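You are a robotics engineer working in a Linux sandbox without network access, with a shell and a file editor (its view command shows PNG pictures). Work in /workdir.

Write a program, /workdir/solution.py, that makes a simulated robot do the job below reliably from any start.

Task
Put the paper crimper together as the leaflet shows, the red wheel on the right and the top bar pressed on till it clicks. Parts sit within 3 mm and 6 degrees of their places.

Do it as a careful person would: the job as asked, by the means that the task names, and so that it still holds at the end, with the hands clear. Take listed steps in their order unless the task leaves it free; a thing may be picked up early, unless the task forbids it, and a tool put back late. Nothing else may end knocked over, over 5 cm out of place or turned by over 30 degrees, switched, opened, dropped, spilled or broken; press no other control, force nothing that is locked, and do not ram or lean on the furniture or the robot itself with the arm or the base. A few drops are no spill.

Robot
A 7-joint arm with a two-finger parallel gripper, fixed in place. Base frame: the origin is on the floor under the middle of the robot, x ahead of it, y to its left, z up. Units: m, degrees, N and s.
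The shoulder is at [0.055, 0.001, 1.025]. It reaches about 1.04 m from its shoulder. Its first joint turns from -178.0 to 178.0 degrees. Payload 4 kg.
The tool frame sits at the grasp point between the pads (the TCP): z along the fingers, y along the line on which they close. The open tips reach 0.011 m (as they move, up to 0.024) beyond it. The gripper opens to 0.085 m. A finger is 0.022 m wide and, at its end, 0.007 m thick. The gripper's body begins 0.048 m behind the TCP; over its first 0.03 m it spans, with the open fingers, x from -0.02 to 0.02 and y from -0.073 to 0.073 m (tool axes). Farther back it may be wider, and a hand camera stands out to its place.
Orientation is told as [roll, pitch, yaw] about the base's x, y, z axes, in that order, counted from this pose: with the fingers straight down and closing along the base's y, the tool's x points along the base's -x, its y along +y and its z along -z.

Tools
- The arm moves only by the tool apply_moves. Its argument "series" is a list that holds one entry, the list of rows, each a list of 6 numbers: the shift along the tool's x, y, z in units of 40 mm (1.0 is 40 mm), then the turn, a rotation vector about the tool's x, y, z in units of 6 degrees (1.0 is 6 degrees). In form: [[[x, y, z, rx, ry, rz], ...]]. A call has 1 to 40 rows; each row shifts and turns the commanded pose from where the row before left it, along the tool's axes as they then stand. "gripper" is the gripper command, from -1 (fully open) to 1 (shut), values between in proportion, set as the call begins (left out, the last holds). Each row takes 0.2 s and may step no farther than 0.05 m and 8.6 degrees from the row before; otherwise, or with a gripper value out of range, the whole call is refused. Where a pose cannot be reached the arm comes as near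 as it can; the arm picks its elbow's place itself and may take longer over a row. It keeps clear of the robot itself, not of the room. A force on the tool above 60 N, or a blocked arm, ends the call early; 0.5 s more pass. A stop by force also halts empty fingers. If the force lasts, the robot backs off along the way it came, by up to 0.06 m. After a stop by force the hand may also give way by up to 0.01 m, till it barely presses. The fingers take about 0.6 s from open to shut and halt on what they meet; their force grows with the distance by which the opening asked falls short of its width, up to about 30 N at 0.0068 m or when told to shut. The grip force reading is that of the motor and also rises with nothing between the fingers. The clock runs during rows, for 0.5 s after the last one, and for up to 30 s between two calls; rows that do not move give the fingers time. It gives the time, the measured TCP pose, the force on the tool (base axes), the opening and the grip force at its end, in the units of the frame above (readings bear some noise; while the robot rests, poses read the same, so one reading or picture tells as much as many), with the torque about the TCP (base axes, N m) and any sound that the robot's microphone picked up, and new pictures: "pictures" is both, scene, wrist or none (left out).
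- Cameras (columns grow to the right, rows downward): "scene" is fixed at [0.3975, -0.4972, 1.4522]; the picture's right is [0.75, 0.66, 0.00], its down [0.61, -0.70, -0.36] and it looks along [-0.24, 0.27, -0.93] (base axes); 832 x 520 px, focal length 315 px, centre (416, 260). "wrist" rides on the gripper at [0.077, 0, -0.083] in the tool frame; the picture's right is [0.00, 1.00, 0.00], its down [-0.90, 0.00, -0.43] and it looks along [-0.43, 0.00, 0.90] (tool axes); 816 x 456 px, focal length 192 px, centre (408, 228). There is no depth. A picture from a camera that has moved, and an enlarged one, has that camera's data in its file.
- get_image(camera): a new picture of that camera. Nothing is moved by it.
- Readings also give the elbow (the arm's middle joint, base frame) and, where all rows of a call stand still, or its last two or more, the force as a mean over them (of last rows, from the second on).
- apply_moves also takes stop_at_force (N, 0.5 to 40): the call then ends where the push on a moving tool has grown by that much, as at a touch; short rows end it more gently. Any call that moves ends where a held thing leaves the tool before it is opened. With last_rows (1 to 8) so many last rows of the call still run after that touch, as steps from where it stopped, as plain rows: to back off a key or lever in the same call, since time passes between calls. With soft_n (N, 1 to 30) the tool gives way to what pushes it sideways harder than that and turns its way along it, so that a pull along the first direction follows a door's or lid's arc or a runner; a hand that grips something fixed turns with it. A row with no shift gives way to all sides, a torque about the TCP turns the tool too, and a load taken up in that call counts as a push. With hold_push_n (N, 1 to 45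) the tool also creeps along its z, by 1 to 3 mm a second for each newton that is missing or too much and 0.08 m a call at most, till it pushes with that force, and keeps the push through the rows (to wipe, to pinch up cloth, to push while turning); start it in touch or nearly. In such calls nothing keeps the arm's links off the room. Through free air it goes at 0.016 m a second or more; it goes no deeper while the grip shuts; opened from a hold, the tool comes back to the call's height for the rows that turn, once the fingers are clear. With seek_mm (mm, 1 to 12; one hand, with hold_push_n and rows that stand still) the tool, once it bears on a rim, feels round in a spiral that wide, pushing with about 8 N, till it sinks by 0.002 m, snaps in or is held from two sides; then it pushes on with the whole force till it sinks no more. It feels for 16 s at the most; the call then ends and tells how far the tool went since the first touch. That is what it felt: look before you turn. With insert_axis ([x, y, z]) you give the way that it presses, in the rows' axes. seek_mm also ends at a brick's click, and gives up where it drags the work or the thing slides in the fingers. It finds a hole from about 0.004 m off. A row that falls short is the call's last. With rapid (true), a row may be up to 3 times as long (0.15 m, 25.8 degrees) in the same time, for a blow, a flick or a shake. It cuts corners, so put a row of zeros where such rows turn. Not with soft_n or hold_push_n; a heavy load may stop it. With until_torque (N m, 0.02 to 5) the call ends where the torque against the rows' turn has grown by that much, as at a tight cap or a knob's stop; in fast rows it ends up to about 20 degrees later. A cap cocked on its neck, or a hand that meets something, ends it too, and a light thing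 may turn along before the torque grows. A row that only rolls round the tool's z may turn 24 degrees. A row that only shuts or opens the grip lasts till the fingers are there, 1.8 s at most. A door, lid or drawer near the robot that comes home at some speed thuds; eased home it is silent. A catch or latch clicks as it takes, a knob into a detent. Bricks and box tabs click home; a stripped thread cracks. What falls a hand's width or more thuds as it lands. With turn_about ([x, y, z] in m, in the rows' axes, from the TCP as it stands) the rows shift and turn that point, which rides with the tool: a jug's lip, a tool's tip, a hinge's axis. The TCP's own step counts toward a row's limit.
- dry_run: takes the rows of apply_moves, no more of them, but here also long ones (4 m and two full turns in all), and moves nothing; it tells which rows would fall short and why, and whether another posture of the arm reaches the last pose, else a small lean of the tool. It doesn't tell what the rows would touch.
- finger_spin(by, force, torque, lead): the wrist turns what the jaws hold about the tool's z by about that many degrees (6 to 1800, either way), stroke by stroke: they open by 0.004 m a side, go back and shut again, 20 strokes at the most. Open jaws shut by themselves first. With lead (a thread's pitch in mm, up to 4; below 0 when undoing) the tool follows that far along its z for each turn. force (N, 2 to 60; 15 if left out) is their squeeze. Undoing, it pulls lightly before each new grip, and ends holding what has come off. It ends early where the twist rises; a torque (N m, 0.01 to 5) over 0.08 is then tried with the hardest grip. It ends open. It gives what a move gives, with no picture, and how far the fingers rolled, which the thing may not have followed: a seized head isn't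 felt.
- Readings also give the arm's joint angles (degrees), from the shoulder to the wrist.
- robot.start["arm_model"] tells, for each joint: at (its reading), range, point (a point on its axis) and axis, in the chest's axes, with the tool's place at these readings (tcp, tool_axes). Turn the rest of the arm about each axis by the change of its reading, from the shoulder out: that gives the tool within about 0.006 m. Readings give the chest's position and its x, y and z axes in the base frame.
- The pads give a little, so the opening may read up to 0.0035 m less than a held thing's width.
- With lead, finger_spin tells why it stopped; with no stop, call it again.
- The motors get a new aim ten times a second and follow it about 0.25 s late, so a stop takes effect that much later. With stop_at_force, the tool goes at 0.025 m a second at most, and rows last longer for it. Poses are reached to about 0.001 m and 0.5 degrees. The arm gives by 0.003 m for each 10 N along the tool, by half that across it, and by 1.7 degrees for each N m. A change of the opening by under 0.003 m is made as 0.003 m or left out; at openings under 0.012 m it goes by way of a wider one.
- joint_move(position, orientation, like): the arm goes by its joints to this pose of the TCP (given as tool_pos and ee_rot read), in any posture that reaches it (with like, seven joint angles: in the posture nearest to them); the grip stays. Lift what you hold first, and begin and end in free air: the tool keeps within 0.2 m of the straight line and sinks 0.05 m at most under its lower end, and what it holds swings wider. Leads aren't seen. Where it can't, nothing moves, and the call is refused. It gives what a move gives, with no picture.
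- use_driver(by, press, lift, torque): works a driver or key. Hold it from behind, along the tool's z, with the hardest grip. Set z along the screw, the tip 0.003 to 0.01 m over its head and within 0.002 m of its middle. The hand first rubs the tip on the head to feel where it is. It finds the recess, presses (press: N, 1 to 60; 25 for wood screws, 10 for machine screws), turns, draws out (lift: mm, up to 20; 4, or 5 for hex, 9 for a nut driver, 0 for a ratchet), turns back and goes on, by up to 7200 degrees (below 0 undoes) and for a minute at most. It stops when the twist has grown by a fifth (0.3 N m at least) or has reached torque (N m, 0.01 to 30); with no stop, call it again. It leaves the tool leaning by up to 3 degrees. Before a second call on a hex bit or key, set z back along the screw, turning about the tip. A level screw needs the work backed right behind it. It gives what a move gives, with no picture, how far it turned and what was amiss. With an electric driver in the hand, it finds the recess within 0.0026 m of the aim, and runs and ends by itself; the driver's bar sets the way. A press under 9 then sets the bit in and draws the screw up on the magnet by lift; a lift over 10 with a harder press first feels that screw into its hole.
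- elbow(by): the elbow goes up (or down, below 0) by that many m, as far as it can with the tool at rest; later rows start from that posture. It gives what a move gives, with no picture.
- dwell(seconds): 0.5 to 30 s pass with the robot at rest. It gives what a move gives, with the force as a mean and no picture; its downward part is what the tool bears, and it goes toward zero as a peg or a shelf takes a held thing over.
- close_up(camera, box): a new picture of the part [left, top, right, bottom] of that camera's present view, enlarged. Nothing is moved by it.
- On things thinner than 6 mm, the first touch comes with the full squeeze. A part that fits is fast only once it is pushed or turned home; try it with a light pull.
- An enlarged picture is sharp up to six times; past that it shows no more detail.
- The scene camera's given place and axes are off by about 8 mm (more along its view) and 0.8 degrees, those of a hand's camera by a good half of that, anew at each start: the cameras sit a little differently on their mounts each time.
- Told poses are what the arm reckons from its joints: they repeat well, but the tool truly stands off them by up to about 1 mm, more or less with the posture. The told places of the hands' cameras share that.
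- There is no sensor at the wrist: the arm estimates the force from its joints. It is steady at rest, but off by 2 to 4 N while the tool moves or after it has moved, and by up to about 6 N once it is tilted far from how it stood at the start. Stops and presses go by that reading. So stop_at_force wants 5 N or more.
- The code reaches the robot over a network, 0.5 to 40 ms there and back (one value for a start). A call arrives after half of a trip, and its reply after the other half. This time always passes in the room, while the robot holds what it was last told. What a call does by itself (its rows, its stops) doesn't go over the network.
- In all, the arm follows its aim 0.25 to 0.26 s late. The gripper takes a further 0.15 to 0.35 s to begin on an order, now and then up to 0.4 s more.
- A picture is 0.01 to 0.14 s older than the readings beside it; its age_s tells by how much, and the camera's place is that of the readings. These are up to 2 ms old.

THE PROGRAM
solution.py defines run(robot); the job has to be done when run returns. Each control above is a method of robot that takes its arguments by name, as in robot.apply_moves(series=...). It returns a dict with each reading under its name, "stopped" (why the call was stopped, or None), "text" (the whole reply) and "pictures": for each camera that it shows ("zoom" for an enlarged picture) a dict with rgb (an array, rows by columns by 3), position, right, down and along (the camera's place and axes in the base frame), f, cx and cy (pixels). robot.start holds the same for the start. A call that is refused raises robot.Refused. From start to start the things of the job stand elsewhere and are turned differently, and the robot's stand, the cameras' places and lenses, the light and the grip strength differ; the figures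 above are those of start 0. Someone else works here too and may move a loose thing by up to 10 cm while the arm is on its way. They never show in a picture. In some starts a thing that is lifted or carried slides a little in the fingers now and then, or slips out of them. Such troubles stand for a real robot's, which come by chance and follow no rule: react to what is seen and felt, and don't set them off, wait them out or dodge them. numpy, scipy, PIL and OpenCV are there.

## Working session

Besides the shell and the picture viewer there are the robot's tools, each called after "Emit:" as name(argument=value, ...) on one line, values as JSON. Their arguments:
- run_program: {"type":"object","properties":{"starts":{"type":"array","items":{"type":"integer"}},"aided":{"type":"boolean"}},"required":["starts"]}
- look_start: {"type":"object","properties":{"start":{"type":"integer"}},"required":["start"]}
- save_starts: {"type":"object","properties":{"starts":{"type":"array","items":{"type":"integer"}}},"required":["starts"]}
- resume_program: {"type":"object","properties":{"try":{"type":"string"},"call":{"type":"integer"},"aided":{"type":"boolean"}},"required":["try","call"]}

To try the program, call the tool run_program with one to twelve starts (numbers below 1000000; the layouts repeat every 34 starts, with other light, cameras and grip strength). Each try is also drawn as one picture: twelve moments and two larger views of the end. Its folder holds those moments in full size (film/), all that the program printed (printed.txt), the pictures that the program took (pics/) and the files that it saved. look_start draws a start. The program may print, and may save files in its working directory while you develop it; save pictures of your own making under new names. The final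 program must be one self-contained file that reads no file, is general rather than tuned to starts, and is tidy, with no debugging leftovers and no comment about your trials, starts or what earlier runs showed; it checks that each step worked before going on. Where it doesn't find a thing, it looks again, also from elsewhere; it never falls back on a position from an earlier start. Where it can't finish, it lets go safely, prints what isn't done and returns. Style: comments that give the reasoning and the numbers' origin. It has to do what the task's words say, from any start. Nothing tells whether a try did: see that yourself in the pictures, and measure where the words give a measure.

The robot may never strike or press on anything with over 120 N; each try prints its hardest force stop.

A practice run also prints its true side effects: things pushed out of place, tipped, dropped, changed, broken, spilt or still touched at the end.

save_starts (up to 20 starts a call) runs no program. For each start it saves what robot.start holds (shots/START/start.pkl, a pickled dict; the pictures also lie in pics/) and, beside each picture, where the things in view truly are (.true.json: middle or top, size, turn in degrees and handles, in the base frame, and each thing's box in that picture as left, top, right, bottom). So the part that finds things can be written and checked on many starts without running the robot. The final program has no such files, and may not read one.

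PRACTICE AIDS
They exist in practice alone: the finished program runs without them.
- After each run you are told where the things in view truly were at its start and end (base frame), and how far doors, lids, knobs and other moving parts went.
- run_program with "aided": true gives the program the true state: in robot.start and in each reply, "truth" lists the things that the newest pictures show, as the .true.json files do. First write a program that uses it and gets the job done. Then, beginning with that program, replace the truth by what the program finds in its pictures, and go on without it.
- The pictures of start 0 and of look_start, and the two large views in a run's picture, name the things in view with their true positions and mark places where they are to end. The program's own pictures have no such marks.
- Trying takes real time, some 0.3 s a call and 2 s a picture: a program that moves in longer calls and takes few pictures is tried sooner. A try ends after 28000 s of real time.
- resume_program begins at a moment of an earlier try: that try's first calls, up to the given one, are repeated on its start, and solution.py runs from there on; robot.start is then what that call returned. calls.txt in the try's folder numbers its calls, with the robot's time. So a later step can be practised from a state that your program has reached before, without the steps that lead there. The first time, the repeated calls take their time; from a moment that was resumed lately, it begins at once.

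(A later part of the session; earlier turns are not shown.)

```bash
cd /workdir && cat src/30_fit.py src/40_find.py
```

```text
# ---------------------------------------------------------------------------
# Fitting shapes to the edges in pictures
# ---------------------------------------------------------------------------

class View:
    """A picture with its camera's pose; `camera` is the told pose, put right by the mount's error."""

    def __init__(self, picture, mount=np.zeros(6), tool=None, gap=None):
        axes = np.stack([picture["right"], picture["down"], picture["along"]], 1)
        self.told = pose(picture["position"], Rotation.from_matrix(axes).as_matrix())
        self.camera = nudged(self.told, mount)
        self.f = float(picture["f"])
        # Told pixels count from the picture's corner, array indices from the first pixel's middle.
        self.centre = np.array([picture["cx"], picture["cy"]], float) - 0.5
        self.rgb = cv2.GaussianBlur(np.asarray(picture["rgb"], np.float32), (0, 0), 0.7)
        self.size = np.array(self.rgb.shape[1::-1])
        self.fingers = [] if tool is None else [(hand(gap, whole=False), tool)]
        self.tool = tool

    @property
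    def eye(self):
        return self.camera[:3, 3]

    def project(self, points, camera=None):
        q = apply(inv(self.camera if camera is None else camera), points)
        return q[..., :2] / np.maximum(q[..., 2:], 1e-4) * self.f + self.centre

    def rays(self, pixels):
        d = (np.asarray(pixels, float) - self.centre) / self.f
        return np.concatenate([d, np.ones(d.shape[:-1] + (1,))], -1) @ self.camera[:3, :3].T

    def on_level(self, pixels, z):
        d = self.rays(pixels)
        return self.eye + d * (z - self.eye[2]) / np.minimum(d[..., 2:], -1e-3)

    def ground(self, z):
        """For every pixel, the point that it shows on that level."""
        return self.on_level(np.stack(np.meshgrid(*map(np.arange, self.size)), -1), z)

    def inside(self, pixels, margin=2):
        return np.all((pixels >= margin) & (pixels <= self.size - 1 - margin), axis=-1)

    def sample(self, pixels, image=None):
        image = self.rgb if image is None else image
        flat = pixels.reshape(-1, 2).astype(np.float32)
        # cv2.remap takes under 32767 rows and columns.
        grid = np.resize(flat, (len(flat) // 1000 + 1, 1000, 2))
        values = cv2.remap(image, grid, None, cv2.INTER_LINEAR, borderMode=cv2.BORDER_REPLICATE)
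        return values.reshape((-1,) + image.shape[2:])[:len(flat)].reshape(pixels.shape[:-1] + image.shape[2:])

    def hidden(self, points, blockers):
        out = np.zeros(len(points), bool)
        for shape, T in [*blockers, *self.fingers]:
            back = inv(T)
            out |= shape.hides(apply(back, points), apply(back, self.eye))
        return out

    def edges_of(self, shape, T, blockers=()):
        """The shape's edge points that show here: their indices, pixels, and normals in the picture."""
        index = shape.facing(apply(inv(T), self.eye))
        index = index[self.inside(self.project(apply(T, shape.P[index])), 4)]
        world = apply(T, shape.P[index])
        index = index[~self.hidden(world + 0.3 * MM * unit(self.eye - world), blockers)]
        at = self.project(apply(T, shape.P[index]))
        along = unit(self.project(apply(T, shape.P[index] + 0.1 * MM * shape.T[index])) - at)
        return index, at, np.c_[-along[:, 1], along[:, 0]]

    def share_in_sight(self, shape, T, blockers):
        return len(self.edges_of(shape, T, blockers)[0]) / max(1, len(shape.facing(apply(inv(T), self.eye))))

    def find_edges(self, at, normal, reach):
        """For each point, how far along its normal the likeliest edge lies (pixels), and its strength."""
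        s = np.arange(-int(reach) - 3, int(reach) + 4)
        along = np.c_[normal[:, 1], -normal[:, 0]]
        grid = (at[:, None, None] + s[None, :, None, None] * normal[:, None, None]
                + np.arange(-2, 3)[None, None, :, None] * along[:, None, None])
        profile = self.sample(grid).mean(2)
        slope = np.linalg.norm(profile[:, 2:] - profile[:, :-2], axis=2) / 2
        before, peak, after = slope[:, :-2], slope[:, 1:-1], slope[:, 2:]
        place = s[2:-2] + 0.5 * (before - after) / np.minimum(before - 2 * peak + after, -1e-6)
        # Grain alone gives slopes of up to about 2 grey levels a pixel.
        is_edge = (peak >= before) & (peak > after) & (peak > 2.0)
        merit = np.where(is_edge, np.sqrt(peak) * np.exp(-(np.clip(place / reach, -5, 5)) ** 2), 0)
        best = merit.argmax(1)
        rows = np.arange(len(at))
        found = merit[rows, best] > 0
        return np.where(found, place[rows, best], 0), np.where(found, peak[rows, best], 0)


class Sighting:
    """One shape in one view; `place` gives the shape's pose from the numbers being fitted."""

    def __init__(self, view, shape, place, blockers=(), camera=None):
        self.view, self.shape, self.place, self.blockers = view, shape, place, blockers
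        self.camera = camera or (lambda x: view.camera)

    def match(self, x, reach):
        """Pairs the shape's edge points with edges in the picture up to `reach` metres off."""
        view, T = self.view, self.place(x)
        view.camera = self.camera(x)
        index, at, self.normal = view.edges_of(self.shape, T, self.blockers)
        self.points = self.shape.P[index]
        middle = apply(T, self.points.mean(0) if len(index) else np.zeros(3))
        self.scale = view.f / max(apply(inv(view.camera), middle)[2], 0.05)
        self.reach = max(1.5, reach * self.scale)
        offset, self.strength = view.find_edges(at, self.normal, self.reach)
        self.target = at + offset[:, None] * self.normal
        # A crease between two faces is faint, and from afar the outline beside it is taken for it.
        crease = self.shape.is_crease(index, apply(inv(T), view.eye))
        self.trust = np.minimum(self.strength / 8, 1) * np.where(crease & (reach > 0.8 * MM), 0.15, 1)

    def misses(self, x):
        at = self.view.project(apply(self.place(x), self.points), self.camera(x))
        return np.sum((at - self.target) * self.normal, 1)

    def share(self, x):
        """The share of edge points that have an edge within 0.3 mm (or 0.8 pixels).

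        A long shape's sides fit as well when it is shifted along them, so the edges across count as much as they.
        """
        agree = (self.strength > 0) & (np.abs(self.misses(x)) < max(0.8, 0.3 * MM * self.scale))
        twice = (self.normal @ (1, 1j)) ** 2
        across = (twice * twice.mean().conjugate()).real < 0
        return (agree[across].mean() + agree[~across].mean()) / 2 if 8 < across.sum() < len(across) else agree.mean()


def fit(sightings, x, spread, reaches, prior=None):
    """Moves the numbers x till the shapes' edges lie on the pictures' edges.

    `spread` tells how far each number is expected to lie from `prior` (its first value if not given).
    `reaches` (mm) narrow the search round by round. Returns x and the share of edge points that agree.
    """
    x = np.array(x, float)
    prior = x.copy() if prior is None else prior
    for reach in reaches:
        for s in sightings:
            s.match(x, reach * MM)
        seen = [s for s in sightings if len(s.points)]
        if not seen:
            return x, 0.0
        for _ in range(3):
            H = np.diag(1 / spread ** 2)
            g = (x - prior) / spread ** 2
            for s in seen:
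                r = s.misses(x)
                J = np.stack([s.misses(x + 1e-6 * e) - r for e in np.eye(len(x))], 1) / 1e-6
                # Points on one edge err together: a sighting counts as 60 points of half a pixel at most.
                w = s.trust / (1 + (r / max(0.5, s.reach / 3)) ** 2) ** 2
                w *= min(1, 60 / len(r)) / max(0.5, s.reach / 6) ** 2
                H += J.T @ (w[:, None] * J)
                g += J.T @ (w * r)
            x -= np.linalg.solve(H, g)
    return x, float(np.average([s.share(x) for s in seen], weights=[len(s.points) for s in seen]))


# ---------------------------------------------------------------------------
# Finding things: colour says about where, the outline says how they lie
# ---------------------------------------------------------------------------

def ramp(value, low, high):
    return np.clip((value - low) / (high - low), 0, 1).astype(np.float32)


def hue_sat_val(rgb):
    hue, sat, val = cv2.split(cv2.cvtColor(np.maximum(rgb, 1e-3).astype(np.float32), cv2.COLOR_RGB2HSV))
    return (hue + 60) % 360 - 60, sat, val


def green(rgb):
    """The frame's paint. It is sought before the table is known, so the palest part of the picture stands for white."""
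    _, sat, val = hue_sat_val(rgb)
    lit = (val > np.median(val) / 2) & (val < 245)
    white = np.median((rgb / np.maximum(val, 1)[..., None])[lit & (sat <= np.percentile(sat[lit], 40))], 0)
    hue, sat, val = hue_sat_val(rgb / white)
    return ramp(hue, 75, 90) * ramp(hue, 175, 165) * ramp(sat, 0.08, 0.16) * ramp(val, 12, 24)


def colour_maps(view, white, level):
    """Maps from 0 to 1 of the kit's materials, with the light's colour (`white`) taken out.

    Brass has a hue of 39 to 45 degrees, more where glare clips the red, and full glare is white; the woods have 15 to 33.
    The bar is 0.4 to 0.6 times as bright as the table, and narrower than the shade of a wall.
    Steel is as grey as the table, but the flutes ripple.
    """
    hue, sat, val = hue_sat_val(view.rgb / white)
    per_metre = view.f / (view.eye[2] - level)
    grey = ramp(sat, 0.25, 0.15)
    table = np.percentile(val[grey >= grey.mean()], 75)
    glare = ramp(view.rgb[..., 0], 235, 250) * ramp(sat, 0.08, 0.16)
    shaded_brass = ramp(hue, 26, 30) * ramp(sat, 0.62, 0.7)
    ripple = grey * np.minimum(np.abs(val / cv2.GaussianBlur(val, (0, 0), 1.5 * MM * per_metre) - 1), 0.03)
    ripple = cv2.GaussianBlur(ripple, (0, 0), 2 * MM * per_metre)
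    grain = np.percentile(ripple[grey >= grey.mean()], 30)
    return {"brass": np.maximum(ramp(hue, 35, 38.5) * np.maximum(ramp(sat, 0.4, 0.55), glare), shaded_brass) * ramp(hue, 100, 90),
            "glare": ramp(view.rgb.min(2), 235, 248),
            "wood": ramp(hue, 8, 13) * ramp(hue, 38.5, 35) * ramp(sat, 0.2, 0.3),
            "red": ramp(hue, 14, 9) * ramp(hue, -25, -15) * ramp(sat, 0.35, 0.5),
            "black": grey * ramp(val / table, 0.85, 0.6),
            "narrow black": grey * ramp(val / np.clip(ndimage.grey_closing(val, int(0.07 * per_metre)), 1, table), 0.85, 0.6),
            "steel": grey * ramp(ripple, 1.2 * grain + 0.004, 1.6 * grain + 0.009)}


def peaks(image, size, apart, count):
    """The pixels (column, row) where a square of that size is fullest, and at least a third full."""
    mean = ndimage.uniform_filter(image, max(3, int(size)))
    # The wider mean picks the middle of a patch that is full all over.
    merit = np.where(mean > 0.33, mean + ndimage.uniform_filter(image, max(3, int(2 * size))), 0)
    found = []
    while len(found) < count and merit.max() > 0:
        at = np.unravel_index(merit.argmax(), merit.shape)[::-1]
        found.append(np.array(at, float))
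        cv2.circle(merit, tuple(map(int, at)), int(apart), 0, -1)
    return found


def silhouette(view, shape, T, size=None, scale=1.0, corner=0.0):
    """The shape filled in, in the view's pixels times `scale`, counted from `corner`."""
    image = np.zeros(tuple(view.size[::-1] if size is None else size[::-1]), np.uint8)
    for piece in shape.pieces:
        world = apply(T, piece)
        if apply(inv(view.camera), world)[:, 2].min() > 0.005:
            at = (view.project(world) + 0.5) * scale - 0.5 - corner
            cv2.fillConvexPoly(image, cv2.convexHull(np.round(at * 16).astype(np.int32)), 1, shift=4)
    return image


class Scorer:
    """Scores places for a shape in one view: the colour map inside its outline less that just outside,
    plus how well the picture's edges run along the shape's."""

    def __init__(self, view, colour, shape, near):
        self.view, self.shape = view, shape
        per_metre = view.f / apply(inv(view.camera), near)[2]
        # The shape is made about 70 pixels long, so that guesses 6 degrees apart leave it 2 pixels off at most.
        self.scale = min(1.0, 70 / (np.linalg.norm(np.ptp(shape.corners, axis=0)) * per_metre))
        self.pixel = 1 / (per_metre * self.scale)
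        rgb, colour = (cv2.resize(image, None, fx=self.scale, fy=self.scale, interpolation=cv2.INTER_AREA)
                       for image in (view.rgb, colour))
        gx, gy = cv2.Sobel(rgb, -1, 1, 0, scale=1 / 8), cv2.Sobel(rgb, -1, 0, 1, scale=1 / 8)
        # Twice the edge's angle, so that light-to-dark and dark-to-light count alike.
        energy = (gx * gx + gy * gy).sum(2) + 4.0 ** 2
        twice = np.dstack([(gx * gx - gy * gy).sum(2), 2 * (gx * gy).sum(2)]) / energy[..., None]
        self.pad = 250
        self.maps = cv2.copyMakeBorder(np.dstack([colour, cv2.GaussianBlur(twice, (0, 0), 1)]), *[self.pad] * 4,
                                       cv2.BORDER_CONSTANT)

    def scores(self, T, shifts):
        view, shape, scale = self.view, self.shape, self.scale
        middle = apply(T, shape.corners.mean(0))
        moves = np.round((view.project(middle + shifts) - view.project(middle)) * scale).astype(int)
        outline = (view.project(apply(T, shape.corners)) + 0.5) * scale - 0.5
        corner = np.floor(outline.min(0)).astype(int) - 5
        size = np.ceil(outline.max(0)).astype(int) + 6 - corner
        low, high = corner + self.pad + moves.min(0), corner + self.pad + moves.max(0) + size
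        _, at, normal = view.edges_of(shape, T)
        if len(at) < 10 or low.min() < 0 or np.any(high > self.maps.shape[1::-1]):
            return np.zeros(len(shifts))
        filled = silhouette(view, shape, T, size, scale, corner)
        ring = cv2.dilate(filled, np.ones((9, 9), np.uint8)) - filled
        template = np.zeros(filled.shape + (3,), np.float32)
        template[..., 0] = filled / filled.sum() - ring / ring.sum()
        u, v = np.round((at + 0.5) * scale - 0.5 - corner).astype(int).T
        np.add.at(template, (v, u, 1), (normal[:, 0] ** 2 - normal[:, 1] ** 2) / len(at))
        np.add.at(template, (v, u, 2), 2 * normal[:, 0] * normal[:, 1] / len(at))
        scores = cv2.matchTemplate(self.maps[low[1]:high[1], low[0]:high[0]], template, cv2.TM_CCORR)
        u, v = (moves - moves.min(0)).T
        return scores[v, u]


def search(shots, shape, guesses, radius, rise):
    """Shifts each guessed pose, by up to `radius` along the level and `rise` up and down, to where it scores best.

    `shots` are views, each with its map of the shape's colour. Returns (score, pose) pairs, the best first.
    """
    scorers = [Scorer(view, colour, shape, apply(guesses[0], shape.corners.mean(0))) for view, colour in shots]
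    step = scorers[0].pixel * (2 if rise else 1)
    shifts = box(*[step * np.arange(-np.ceil(far / step), np.ceil(far / step) + 1) for far in (radius, radius, rise)])
    found = []
    for T in guesses:
        scores = sum(scorer.scores(T, shifts) for scorer in scorers)
        found.append((scores.max(), shifted(T, shifts[scores.argmax()])))
    return sorted(found, key=lambda pair: -pair[0])


def turned_about_up(T, degrees, about):
    R = rot("z", degrees)
    return pose(about - R @ about, R) @ T


def fit_lying(views, shape, T, reaches, blockers=(), slide=0.02, spin=15.0, sink=0.7 * MM, tilt=0.001):
    """Fits a shape that rests on something; the last four tell how far off T is likely to be (m and degrees)."""
    about = apply(T, shape.corners.mean(0))

    def place(x):
        return pose(about + x[:3], Rotation.from_rotvec(x[3:]).as_matrix()) @ shifted(T, -about)

    x, share = fit([Sighting(view, shape, place, blockers) for view in views],
                   np.zeros(6), np.r_[slide, slide, sink, np.radians([tilt, tilt, spin])], reaches)
    return place(x), share


Find = collections.namedtuple("Find", "merit edges colour seen pose")


def appraise(view, colour, shape, T, edges, blockers):
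    """Adds to the share of edges that agree how much of the shape shows, and how much of that has its colour."""
    v, u = np.nonzero(silhouette(view, shape, T)[::3, ::3])
    pixels = 3.0 * np.c_[u, v]
    depth = apply(inv(view.camera) @ T, shape.corners.mean(0))[2]
    pixels = pixels[~view.hidden(view.eye + view.rays(pixels) * depth, blockers)]
    coloured = float(view.sample(pixels, colour).mean()) if len(pixels) > 10 else 0.0
    seen = view.share_in_sight(shape, T, blockers)
    return Find(edges + 0.5 * coloured + 0.3 * seen, edges, coloured, seen, T)


def plausible(find):
    """On the right thing half the edges or more agree; on a wrong one edges or colour fall well short."""
    return find.edges > 0.35 and find.colour > 0.4 and find.edges + find.colour > 1.15 and find.seen > 0.3


def spun(stance, mark, at, turn, step=6):
    """Poses in this stance, turned step by step round the upright, with the point `mark` over `at`."""
    poses = [turned_about_up(stance, yaw, np.zeros(3)) for yaw in range(0, turn, step)]
    return [shifted(T, (at - apply(T, mark)) * (1, 1, 0)) for T in poses]


def settle(shots, shape, T, blockers=(), reaches=None, **freedom):
    """The Find that a guessed pose leads to."""
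    size = np.linalg.norm(np.ptp(shape.corners, axis=0)) / MM
    reaches = reaches or [max(2, size / 25), max(1.5, size / 50), 1, 0.6]
    T, edges = fit_lying([view for view, _ in shots], shape, T, reaches, blockers, **freedom)
    finds = [appraise(view, colour, shape, T, edges, blockers) for view, colour in shots]
    return Find(*np.average([find[:4] for find in finds], 0, [find.seen + 0.01 for find in finds]), T)


def locate(shots, shape, guesses, radius, blockers=(), rise=0.0, tries=4, **freedom):
    """Finds of a shape near the guessed poses, the best first."""
    ranked = search(shots, shape, guesses, radius, rise)
    tried = []
    for score, T in ranked:
        if len(tried) == tries or score <= 0.7 * ranked[0][0]:
            break
        if all(angle_between(T, other) > 15 or abs(T[2, 3] - other[2, 3]) > 5 * MM for other in tried):
            tried.append(T)
    return sorted((settle(shots, shape, T, blockers, **freedom) for T in tried), key=lambda find: -find.merit)


def best_of(finds):
    return max(finds, key=lambda find: find.merit)


def off_the_flutes(shots, shape, find, blockers):
    """A roller's flutes and its shadow run beside its outline, and a fit can stick on them: tries to either side."""
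    T = find.pose
    starts = [shifted(turned_about_up(T, turn, T[:3, 3]), aside * MM * np.cross(UP, T[:3, 0]))
              for aside in (0, -1.5, 1.5, -3, 3) for turn in (0, -1.5, 1.5)]
    return best_of([find] + [settle(shots, shape, start, blockers, [1.2, 0.8, 0.6]) for start in starts])


def polish(shots, shape, find, blockers, **freedom):
    """A fit can stick end for end, or some millimetres off along its long edges: starts it anew from such poses."""
    middle = shape.spheres[0][0]
    flips = [pose(middle - rot(axis, 180) @ middle, rot(axis, 180)) for axis in "xyz"]
    shifts = [pose(side * 0.006 * axis) for axis in np.eye(3) for side in SIDES]
    for changes in (shifts, flips, shifts):
        find = best_of([find] + [settle(shots, shape, find.pose @ change, blockers, **freedom) for change in changes])
    return find


def meeting_point(shots, near, width):
    """Where the views' patches of a colour meet in space, within 8 cm of a point on the table."""
    line = np.arange(-0.08, 0.081, 0.004)
    grid = near + np.stack(np.meshgrid(line, line, np.arange(0.002, 0.13, 0.004)), -1)
    votes = np.sort([view.sample(view.project(grid), colour) * view.inside(view.project(grid)) for view, colour in shots], 0)
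    # The thing may be hidden in one of the views, so the lowest vote counts for little.
    votes = ndimage.uniform_filter(votes[-2] + 0.5 * votes[0], max(3, int(width / 0.008)), mode="constant")
    patches, _ = ndimage.label(votes >= 0.7 * votes.max())
    return grid[patches == patches.flat[votes.argmax()]].mean(0)


def calibrate(views, frames):
    """The error of the camera's mount and the frame's pose, from the frame as located in each view alone."""
    # The task gives the mount's error as about 5 mm and half a degree.
    spread = np.r_[[5 * MM] * 3, [0.01] * 3, [0.02] * 3, 0.05]
    seen = [view.project(apply(T, FRAME.corners[::8])) for view, T in zip(views, frames)]

    def place(x):
        return nudged(frames[0], np.r_[x[6:9], 0, 0, x[9]])

    def misses(x):
        at = [view.project(apply(place(x), FRAME.corners[::8]), nudged(view.told, x[:6])) for view in views]
        return np.r_[x / spread, (np.array(at) - seen).ravel() / 10]

    x = least_squares(misses, np.zeros(10), x_scale=spread).x
    sightings = [Sighting(view, FRAME, place, camera=lambda x, told=view.told: nudged(told, x[:6])) for view in views]
    x, edges = fit(sightings, x, spread, [3, 2, 1.5, 1, 0.7, 0.5], prior=np.zeros(10))
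    return x[:6], place(x), edges


def shade_at(view, covered, points):
    """The colours at the points, as logarithms so that the light's strength drops out, and which of them show."""
    at = view.project(points)
    return np.log(view.sample(at) + 5), view.inside(at) & (view.sample(at, covered) == 0)


def straight_edge(view, covered, start, span, askew, widths):
    """Going out along the x of the pose `start`, the first long straight edge: a pose on it with x outward, or None.

    The colour has to change along three quarters of what shows of `span`, between points that lie each of the
    `widths` apart: a wide one tells the table's edge from parts that happen to lie in a row.
    """
    along, out = np.arange(*span, 0.004), np.arange(0, 0.5, 0.002)
    grid = np.stack([*np.meshgrid(out, along, indexing="ij"), np.zeros((len(out), len(along)))], -1)

    def contrast(T, width):
        (near, shows), (far, shows_too) = (shade_at(view, covered, apply(T, grid + (s * width / 2, 0, 0))) for s in SIDES)
        shows &= shows_too
        change = (far - near) * shows[..., None]
        alike = np.sort(np.where(shows, np.sum(change * unit(change.sum(1))[:, None], 2), np.inf), axis=1)
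        count = shows.sum(1)
        return np.where(count > 0.45 * len(along), alike[np.arange(len(count)), count // 4], 0)

    turns = [start @ pose(R=rot("z", a)) for a in np.arange(-askew, askew + 0.1, 0.75)]
    sharp = np.array([contrast(T, widths[0]) * np.all([contrast(T, w) > 0.06 for w in widths[1:]], 0) for T in turns])
    best = sharp.max(0)
    # Soft shadows change the light by under 7 % in 6 mm.
    if best.max() < 0.13:
        return None
    first = np.argmax(best >= 0.13)
    row = first + best[first:first + 5].argmax()
    return turns[sharp[:, row].argmax()] @ pose((out[row], 0, 0))


def edge_end(view, covered, edge):
    """How far to the right a straight edge goes on, to the middle of the first 30 mm without it; or None."""
    right, across = np.arange(0, 0.45, 0.003), np.arange(-0.012, 0.013, 0.002)
    grid = np.stack([*np.meshgrid(across, -right), np.zeros((len(right), len(across)))], -1)
    shade, shows = shade_at(view, covered, apply(edge, grid))
    shade = ndimage.uniform_filter1d(shade, 3, axis=0)
    change = np.linalg.norm(shade[:, 3:] - shade[:, :-3], axis=2).max(1)
    missing = ndimage.minimum_filter1d(shows.all(1) & (change < 0.1), 10)
    return right[missing.argmax()] if missing.any() else None
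```

```bash
cd /workdir && cat src/50_arm.py src/60_bench.py
```

```text
# ---------------------------------------------------------------------------
# The arm
# ---------------------------------------------------------------------------

FINGERS_DOWN = np.diag([-1.0, 1.0, -1.0])

# slack: what is left of the arm's stretch (m); roll, bend and twist: the angles of the last three joints.
Posture = collections.namedtuple("Posture", "slack roll bend twist")


class GiveUp(Exception):
    """The job cannot be carried on."""


class Setback(Exception):
    """Something is not as it was thought to be: look again and try anew."""


class Impasse(Setback):
    """From what has been seen there is no way on; new pictures may still show one."""


def tool_axes(yaw, pitch=0.0, roll=0.0):
    """Yaw 0 has the camera on the base's -x side; pitch raises the camera and turns its look downward."""
    return rot("z", yaw) @ rot("y", pitch) @ rot("x", roll) @ FINGERS_DOWN


def lean_and_yaw(T):
    """Splits a tool's orientation into a yaw and then a lean (a level rotation vector)."""
    z = T[:3, 2]
    lean = unit(np.cross(-UP, z)) * np.arccos(np.clip(-z[2], -1, 1))
    upright = Rotation.from_rotvec(-lean).as_matrix() @ T[:3, :3]
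    return lean, heading(-upright[:, 0])


class Arm:
    def __init__(self, robot):
        self.robot = robot
        self.sounds = []
        self._read(robot.start)
        self.aim = self.tool.copy()
        self.command = -1.0
        self.mount = np.zeros(6)
        wide = View(robot.start["pictures"]["wrist"])
        self.lens = wide
        self.camera_in_tool = inv(self.tool) @ wide.told
        model = robot.start["arm_model"]
        joints = np.array(model["point"])
        self.shoulder = np.array(robot.start["chest position"]) + joints[1]
        self.upper_arm = np.linalg.norm(joints[3] - joints[1])
        self.forearm = np.linalg.norm(joints[5] - joints[3])
        self.hand_length = np.linalg.norm(np.array(model["tcp"]) - joints[5])

    def _read(self, reply):
        self.reply = reply
        axes = Rotation.from_euler("xyz", reply["ee_rot"], degrees=True).as_matrix() @ FINGERS_DOWN
        self.tool = pose(reply["tool_pos"], axes)
        self.gap = reply["finger_gap"]
        self.sounds += re.findall(r"\w+", str(reply.get("heard") or ""))

    # -- what the arm can reach ---------------------------------------------

    def azimuth(self, point):
        return heading(point - self.shoulder)

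    def outward(self, point):
        return unit((point - self.shoulder) * (1, 1, 0))

    def posture(self, T):
        """The Posture that has the tool at T with the elbow up."""
        z = T[:3, 2]
        to_wrist = T[:3, 3] - self.hand_length * z - self.shoulder
        stretch = np.linalg.norm(to_wrist)
        along = to_wrist / stretch
        cos = np.clip((self.upper_arm ** 2 + stretch ** 2 - self.forearm ** 2) / (2 * self.upper_arm * stretch), -1, 1)
        elbow = self.upper_arm * (cos * along + np.sqrt(1 - cos ** 2) * unit(UP - along * along[2]))
        forearm = unit(to_wrist - elbow)
        y = unit(np.cross(z, forearm))
        elbow_axis = unit(np.cross(along, UP))
        angles = (np.arctan2(np.cross(y, elbow_axis) @ forearm, elbow_axis @ y), np.arccos(forearm @ z),
                  np.arctan2(np.cross(T[:3, 1], y) @ z, T[:3, 1] @ y))
        return Posture(self.upper_arm + self.forearm - stretch, *np.degrees(angles))

    def reaches(self, T, spare):
        """Keeps `spare` (mm and degrees) from a straight elbow, a straight wrist and the joints' ends (117 and 175).

        With the forearm rolled well past a right angle the wrist would flip over on the way, and throw the elbow out.
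        """
        slack, roll, bend, twist = self.posture(T)
        return (spare * MM < slack < 0.42 and abs(roll) < 100 - spare and 10 + spare < bend < 117 - spare
                and abs(twist) < 168 - spare)

    def twist(self, T):
        """The last joint's angle; near its ends the present pose's sign is taken from the reading."""
        twist = self.posture(T).twist
        if distance(T, self.aim) < 0.002 and angle_between(T, self.aim) < 1:
            reading = self.reply["joint angles"][6]
            twist = reading + wrap(twist - reading)
        return twist

    def between(self, A, B, step=0.02, turn=6.0):
        """Poses from A to B, on an arc about the shoulder, with the wrist turning the way that avoids its end."""
        (lean_a, yaw_a), (lean_b, yaw_b) = lean_and_yaw(A), lean_and_yaw(B)
        a, b = A[:3, 3] - self.shoulder, B[:3, 3] - self.shoulder
        swing = heading(b) - heading(a)
        expected = self.twist(B) - self.twist(A) + swing
        spin = expected + wrap(yaw_b - yaw_a - expected)
        if distance(A, B) < 0.08 and angle_between(A, B) < 20:
            spin = wrap(spin)
        length = np.linalg.norm([np.radians(swing) * max(np.hypot(*a[:2]), np.hypot(*b[:2])),
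                                 np.hypot(*a[:2]) - np.hypot(*b[:2]), a[2] - b[2]])
        count = int(max(1, np.ceil(length / step), np.ceil((abs(spin) + np.degrees(np.linalg.norm(lean_b - lean_a))) / turn)))
        poses = []
        for s in np.arange(1, count + 1) / count:
            radius = (1 - s) * np.hypot(*a[:2]) + s * np.hypot(*b[:2])
            p = self.shoulder + rot("z", heading(a) + s * swing) @ (radius, 0, (1 - s) * a[2] + s * b[2])
            lean = Rotation.from_rotvec((1 - s) * lean_a + s * lean_b).as_matrix()
            poses.append(pose(p, lean @ tool_axes(yaw_a + s * spin)))
        return poses

    # -- moving --------------------------------------------------------------

    def follow(self, waypoints, step=0.03, turn=8.0, gap=None, **options):
        """Goes through the waypoints; tells whether it came to the last one unhindered.

        Rows count from the commanded pose, so that is tracked here as `aim`.
        """
        poses = [self.aim]
        for waypoint in waypoints:
            poses += self.between(poses[-1], waypoint, step, turn)
        # A last row that stands still lets the arm settle before a picture.
        poses.append(poses[-1])
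        if gap is not None:
            self.command = float(np.clip(1 - 2 * gap / FULL_GAP, -1, 1))
        for first in range(0, len(poses) - 1, 40):
            part = poses[first:first + 41]
            rows = [(difference(A, B) / np.repeat([0.04, np.radians(6)], 3)).tolist() for A, B in zip(part, part[1:])]
            self._read(self.robot.apply_moves(series=[rows], gripper=self.command, **options))
            if self.reply["stopped"] or any(key.startswith("out of reach") for key in self.reply):
                self.aim = self.tool.copy()
                return False
            # Moves end some 0.4 mm off at random; only an error that lasts is worth taking over.
            self.aim = nudged(part[-1], 0.15 * difference(part[-1], self.tool))
        return True

    def swing(self, T):
        """Goes to T by the joints and ends with the elbow up; rows would leave the elbow to drift."""
        _, roll, bend, twist = self.posture(T)
        angles = Rotation.from_matrix(T[:3, :3] @ FINGERS_DOWN).as_euler("xyz", degrees=True)
        try:
            self._read(self.robot.joint_move(position=T[:3, 3].tolist(), orientation=angles.tolist(),
                                             like=[self.azimuth(T[:3, 3]), 35, 0, 65, roll, bend, twist]))
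            self.aim = self.tool.copy() if self.reply["stopped"] else T
        except self.robot.Refused:
            self.follow([T])

    def set_gap(self, gap):
        """A call of one still row lasts till the fingers are there; a gap of 0 grips as hard as it can."""
        self.command = float(np.clip(1 - 2 * gap / FULL_GAP, -1, 1))
        self._read(self.robot.apply_moves(series=[[[0.0] * 6]], gripper=self.command))

    def feel_in(self):
        """Pushes straight down with 10 N and feels round in a 3 mm spiral till what is held sinks."""
        self._read(self.robot.apply_moves(series=[[[0.0] * 6] * 2], hold_push_n=10, seek_mm=3,
                                          insert_axis=(-self.aim[2, :3]).tolist()))
        self.aim = self.tool.copy()

    # -- looking -------------------------------------------------------------

    def camera_at(self, tool):
        return nudged(tool @ self.camera_in_tool, self.mount)

    def look(self, points=None):
        """A wrist picture, enlarged to hold the given points."""
        if points is None:
            picture = self.robot.get_image(camera="wrist")["pictures"]["wrist"]
        else:
            size = self.lens.size
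            at = np.clip(self.lens.project(points, self.camera_at(self.tool)), 0, size)
            # Past six times an enlargement shows no more.
            half = size / 2 * np.clip(np.max((np.ptp(at, axis=0) + 8) / size), 1 / 6, 1)
            middle = np.clip((at.min(0) + at.max(0)) / 2, half, size - half)
            corners = [int(round(c)) for c in (*(middle - half), *(middle + half))]
            picture = self.robot.close_up(camera="wrist", box=corners)["pictures"]["zoom"]
        return View(picture, self.mount, self.tool.copy(), self.gap)

    def viewpoint(self, target, yaw, pitch, away):
        """The tool pose that has the target `away` from the camera, 6 degrees off its axis, clear of the fingers."""
        R = tool_axes(yaw, pitch)
        sight = self.camera_in_tool[:3, :3] @ rot("x", 6) @ UP
        return pose(target - R @ (self.camera_in_tool[:3, 3] + away * sight), R)


# ---------------------------------------------------------------------------
# What is known of the table and the things on it
# ---------------------------------------------------------------------------

BACK, FRONT, RIGHT, LEFT = 90, -90, 0, 180
HALF_TURN = pose(R=rot("z", 180))


def around(shape, T, margin):
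    """Points that enclose the shape with a margin, for framing a picture."""
    return (apply(T, shape.corners)[:, None] + box(*[(-margin, margin)] * 3)).reshape(-1, 3)


class Bench:
    def __init__(self, frame):
        self.frame = frame
        self.white = np.ones(3, np.float32)
        self.edges = {}                                 # the table's, as poses with x outward
        # Till their foot is seen, the leaflets are taken to stand right behind the frame and to have no end.
        self.leaflets_end = 0.45
        self.leaflets = frame @ pose((self.leaflets_end, 0.045, 0))
        self.loose = {kind: [] for kind in KINDS}       # poses
        self.spots = {kind: [] for kind in KINDS}       # places on the table that have a kind's colour
        self.fitted = []                                # (kind, pose)
        self.clutter = np.zeros((0, 3))                 # points on things that are not of the kit
        self.failed = []                                # tool poses of failed grips, and of past pushes

    @property
    def level(self):
        return self.frame[2, 3]

    def under(self, points):
        """The points on the table's top straight below these."""
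        return points * (1, 1, 0) + self.level * UP

    def things(self, but=None):
        """(shape, pose) of all that is known, but for the thing at that pose."""
        parts = self.fitted + [(kind, T) for kind in KINDS for T in self.loose[kind]]
        return [(FRAME, self.frame)] + [(kind.shape, T) for kind, T in parts if T is not but]

    def wanted(self, kind):
        return kind.count - sum(other is kind for other, _ in self.fitted)

    def replace(self, kind, old, new):
        """Notes that a loose thing lies elsewhere; None for `old` adds it, None for `new` takes it away."""
        self.loose[kind] = [T for T in self.loose[kind] if T is not old] + ([] if new is None else [new])

    def margin(self, points):
        """How far points on the table's top lie inside its edges and clear of the leaflets."""
        right, back = np.moveaxis(apply(inv(self.leaflets), points)[..., :2], -1, 0)
        # The table reaches back at least as far as the leaflets' stand, which is 165 mm deep.
        return np.min([np.maximum(right, -back), 0.165 - back]
                      + [-apply(inv(edge), points)[..., 0] for edge in self.edges.values()], 0)

    # -- seeing --------------------------------------------------------------

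    def covered(self, view, margin):
        """A mask of the fingers and the known things, widened by a margin (m)."""
        known = np.max([silhouette(view, shape, T) for shape, T in self.things() + view.fingers], 0)
        return ndimage.maximum_filter(known, 1 + int(2 * margin * view.f / (view.eye[2] - self.level)))

    def on_table(self, view, margin):
        """A mask of where the view shows the table's top, or what lies on it."""
        ground, back = view.ground(self.level), inv(self.leaflets)
        behind = LEAFLETS.hides(apply(back, ground.reshape(-1, 3)), apply(back, view.eye)).reshape(ground.shape[:2])
        return (self.margin(ground) > margin) & ~behind

    def note_edges(self, view):
        """The frame is screwed on square to the table; the leaflet stands loose, and may be askew."""
        covered = self.covered(view, 0.004)

        def start(bearing, out):
            return self.frame @ pose(R=rot("z", bearing)) @ pose((out, 0, 0))

        for bearing, span in ((FRONT, (-0.17, 0.17)), (RIGHT, (-0.18, 0.05)), (LEFT, (-0.05, 0.18))):
            edge = straight_edge(view, covered, start(bearing, 0.1), span, 1.5, (0.006, 0.1))
            if edge is not None:
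                self.edges[bearing] = edge
        foot = straight_edge(view, covered, start(BACK, 0.047), (-0.15, 0.15), 12, (0.006,))
        if foot is not None:
            self.leaflets_end = edge_end(view, covered, foot) or self.leaflets_end
            self.leaflets = foot @ pose((0, -self.leaflets_end, 0), rot("z", -90))

    def note_light(self, view):
        """The grey table fills most of the ground round the frame."""
        x, y = np.meshgrid(np.arange(-0.25, 0.25, 0.005), np.arange(-0.18, 0.04, 0.005))
        at = view.project(apply(self.frame, np.c_[x.ravel(), y.ravel(), np.zeros(x.size)]))
        colours = view.sample(at[view.inside(at)]) + 1
        self.white = np.median(colours / colours.mean(1, keepdims=True), 0)

    def colour_of(self, kind, view):
        maps = colour_maps(view, self.white, self.level)
        return np.max([maps[name] for name in kind.colours], 0)

    def unexplained(self, kind, view):
        """A map of the view that is 0 on the fingers and on the known things of this kind's colour."""
        weights = {other.shape: 1.0 for other in KINDS if set(other.colours) & set(kind.colours)}
        # Wood has the brass's hue where it glares, though a block may also lie on it. Shadows are as dark as the bar.
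        if kind in (BLOCK, BAR):
            weights.update({other.shape: 0.5 if kind is BLOCK else 1.0 for other in KINDS[:KINDS.index(kind)]})
        masks = [weights[shape] * silhouette(view, shape, T) for shape, T in self.things() if shape in weights]
        return 1 - np.max(masks + [silhouette(view, *view.fingers[0])], 0).astype(np.float32)

    def take_stock(self, views):
        """Finds the loose things anew, as far as they lie the usual way up."""
        self.loose, self.spots = ({kind: [] for kind in KINDS} for _ in range(2))
        on_table = [self.on_table(view, 0) for view in views]
        maps = [colour_maps(view, self.white, self.level) for view in views]
        for kind in filter(self.wanted, KINDS):
            finds = [find for shot in zip(views, maps, on_table) for find in self._detect(kind, *shot)]
            for find in sorted(finds, key=lambda find: -find.merit):
                if len(self.loose[kind]) < self.wanted(kind) and not self._overlaps(kind, find.pose):
                    self.loose[kind].append(find.pose)
        for view in views:
            self.note_edges(view)
        self.note_clutter(views)

    def _detect(self, kind, view, maps, on_table):
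        free = self.unexplained(kind, view)
        colour = np.max([maps[name] for name in kind.colours], 0) * free
        per_metre = view.f / (view.eye[2] - self.level)
        length = np.ptp(kind.shape.corners, axis=0).max()
        stance = raised(kind.stances[0], self.level)
        if kind is REST:
            # Rollers hide most of the rest's edges, but they tell where it stands: wood in the right place is enough.
            for T, side in itertools.product(self.loose[RED_ROLLER] + self.loose[PLAIN_ROLLER], SIDES):
                find = settle([(view, colour)], kind.shape, T @ pose((0, side * REST_AXLE_Y * MM, 0)) @ inv(IN_REST),
                              self.things(), slide=0.003, spin=3)
                if find.colour > 0.7 and find.seen > 0.3:
                    yield find._replace(merit=find.merit + 0.5)
        for peak in peaks(maps[kind.colours[0]] * free * on_table, kind.mark_width * per_metre,
                          0.6 * length * per_metre, kind.count + 3):
            spot = view.on_level(peak, apply(stance, kind.mark)[2])
            self.spots[kind].append(spot)
            guesses = spun(stance, kind.mark, spot, 180 if kind.twofold else 360)
            finds = locate([(view, colour)], kind.shape, guesses, max(0.01, 0.25 * length), self.things())
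            if kind.rolls and finds and finds[0].colour > 0.7:
                finds[0] = off_the_flutes([(view, colour)], kind.shape, finds[0], self.things())
            yield from filter(plausible, finds)

    def _overlaps(self, kind, T):
        """Whether a known thing takes up that place; it may be the same one, seen in another view."""
        inside = [np.vstack([shape.skin, [centre for centre, _ in shape.spheres]]) for shape, _ in self.things()]
        return (any(distance(T, U) < 0.015 for U in self.loose[kind])
                or any(kind.shape.clearance(apply(inv(T) @ U, points), 0.0) < -3.5 * MM
                       for points, (_, U) in zip(inside, self.things())))

    def note_clutter(self, views):
        """Coloured patches that no known thing explains are taken to stand 50 mm high."""
        points = []
        for view in views:
            ground, least = view.ground(self.level), int(0.007 * view.f / (view.eye[2] - self.level))
            odd = (hue_sat_val(view.rgb / self.white)[1] > 0.3) & (self.covered(view, 0.01) == 0)
            points.append(ground[ndimage.minimum_filter(odd & self.on_table(view, 0.01), least)])
        points = np.vstack(points)
        _, first = np.unique(np.floor(points[:, :2] / 0.008), axis=0, return_index=True)
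        self.clutter = np.vstack([points[first] + height * UP for height in (0.005, 0.02, 0.035, 0.05)])

    def identify(self, kind, views, near, seat):
        """The Find of a fallen thing, from close views all round; it may lie any way up, on anything, or in its seat."""
        things, shots, marks = self.things(), [], []
        for view in views:
            free = self.unexplained(kind, view)
            # Where a look-alike stands behind it, the colour speaks neither for the thing nor against it.
            shots.append((view, free * self.colour_of(kind, view) + 0.4 * (1 - free)))
            marks.append((view, colour_maps(view, self.white, self.level)[kind.colours[0]] * free))
        spot = meeting_point(marks, self.under(near), kind.mark_width)
        radius = max(0.01, 0.25 * np.ptp(kind.shape.corners, axis=0).max())
        loosely = dict(slide=0.01, sink=0.01, tilt=15)
        finds = [settle(shots, kind.shape, seat, things, **loosely)]
        for stance in kind.stances:
            finds += locate(shots, kind.shape, spun(raised(stance, self.level), kind.mark, spot, 360), radius, things)
        best = best_of(finds)
        if best.edges < 0.75 or best.colour < 0.6:
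            guesses = [T for R in kind.tilts() for T in spun(pose(spot - R @ kind.mark, R), kind.mark, spot, 360, 10)]
            finds += locate(shots, kind.shape, guesses, radius, things, rise=radius, tries=24, **loosely)
            finds += [polish(shots, kind.shape, find, things, **loosely) for find in sorted(finds, key=lambda find: -find.merit)[:4]]
            # A pose that is free to tilt always fits a little better.
            best = max(finds, key=lambda find: find.merit + 0.04 * (find is best))
        # From so near and from three sides, more edges agree than from afar.
        return best if plausible(best) and best.edges > 0.5 and not self._overlaps(kind, best.pose) else None

    def refind(self, kind, T, view):
        """The Find of a loose thing near where it is thought to lie, or None."""
        middle = apply(T, kind.shape.corners.mean(0))
        guesses = [turned_about_up(T, a, middle) for a in range(-12, 13, 6)]
        shots, things = [(view, self.colour_of(kind, view))], self.things(but=T)
        find = best_of([settle(shots, kind.shape, T, things)] + locate(shots, kind.shape, guesses, 0.012, things))
        if kind.rolls:
            find = off_the_flutes(shots, kind.shape, find, things)
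        return find if plausible(find) else None

    def in_hand(self, grip, view):
        """The Find of the held part, or None. Between flat pads it can only slide along them and turn in their plane."""
        kind = grip.kind
        colour, things = self.colour_of(kind, view), self.things()
        pads = pose((0, 0, tip_reach(grip.width) - 0.008))

        def place(x):
            return nudged(view.tool @ pads, x) @ inv(pads) @ grip.hold

        def fitted(along, out, turn, freedom):
            spread = np.array([MM * freedom, MM, 0.7 * MM * freedom, 0.01, 0.015 * freedom, 0.01])
            x, edges = fit([Sighting(view, kind.shape, place, things)], [along * MM, 0, out * MM, 0, np.radians(turn), 0],
                           spread, [3, 2, 1.3, 0.8, 0.5], np.zeros(6))
            return appraise(view, colour, kind.shape, place(x), edges, things)

        best = fitted(0, 0, 0, 1)
        if best.edges < 0.8:
            slid = max((fitted(*start, 8) for start in itertools.product((0, -5, 5), (0, 5, -5, 10), (0, -10, 10, -20, 20, -30, 30))),
                       key=lambda find: find.edges)
            if slid.edges > best.edges + 0.1 or not plausible(best):
                best = slid
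        return best if plausible(best) else None

    # -- room to move --------------------------------------------------------

    def obstacles(self, but=None):
        return np.vstack([apply(T, shape.skin) for shape, T in self.things(but)] + [self.clutter])

    def room(self, obstacles, shape, T, enough=0.012):
        """The least distance from a shape to the obstacles' points, the leaflets and any wall beside the table."""
        least = shape.clearance(apply(inv(T), obstacles), enough)
        walls = [-apply(inv(edge) @ T, shape.corners)[:, 0].max() for bearing, edge in self.edges.items() if bearing != FRONT]
        # These lines are known to some 5 mm only.
        return min(least, min(walls + [LEAFLETS.apart(shape, inv(self.leaflets) @ T)]) - 0.006)

    def over_table(self, shape, T):
        return apply(T, shape.corners)[:, 2].min() - self.level
```

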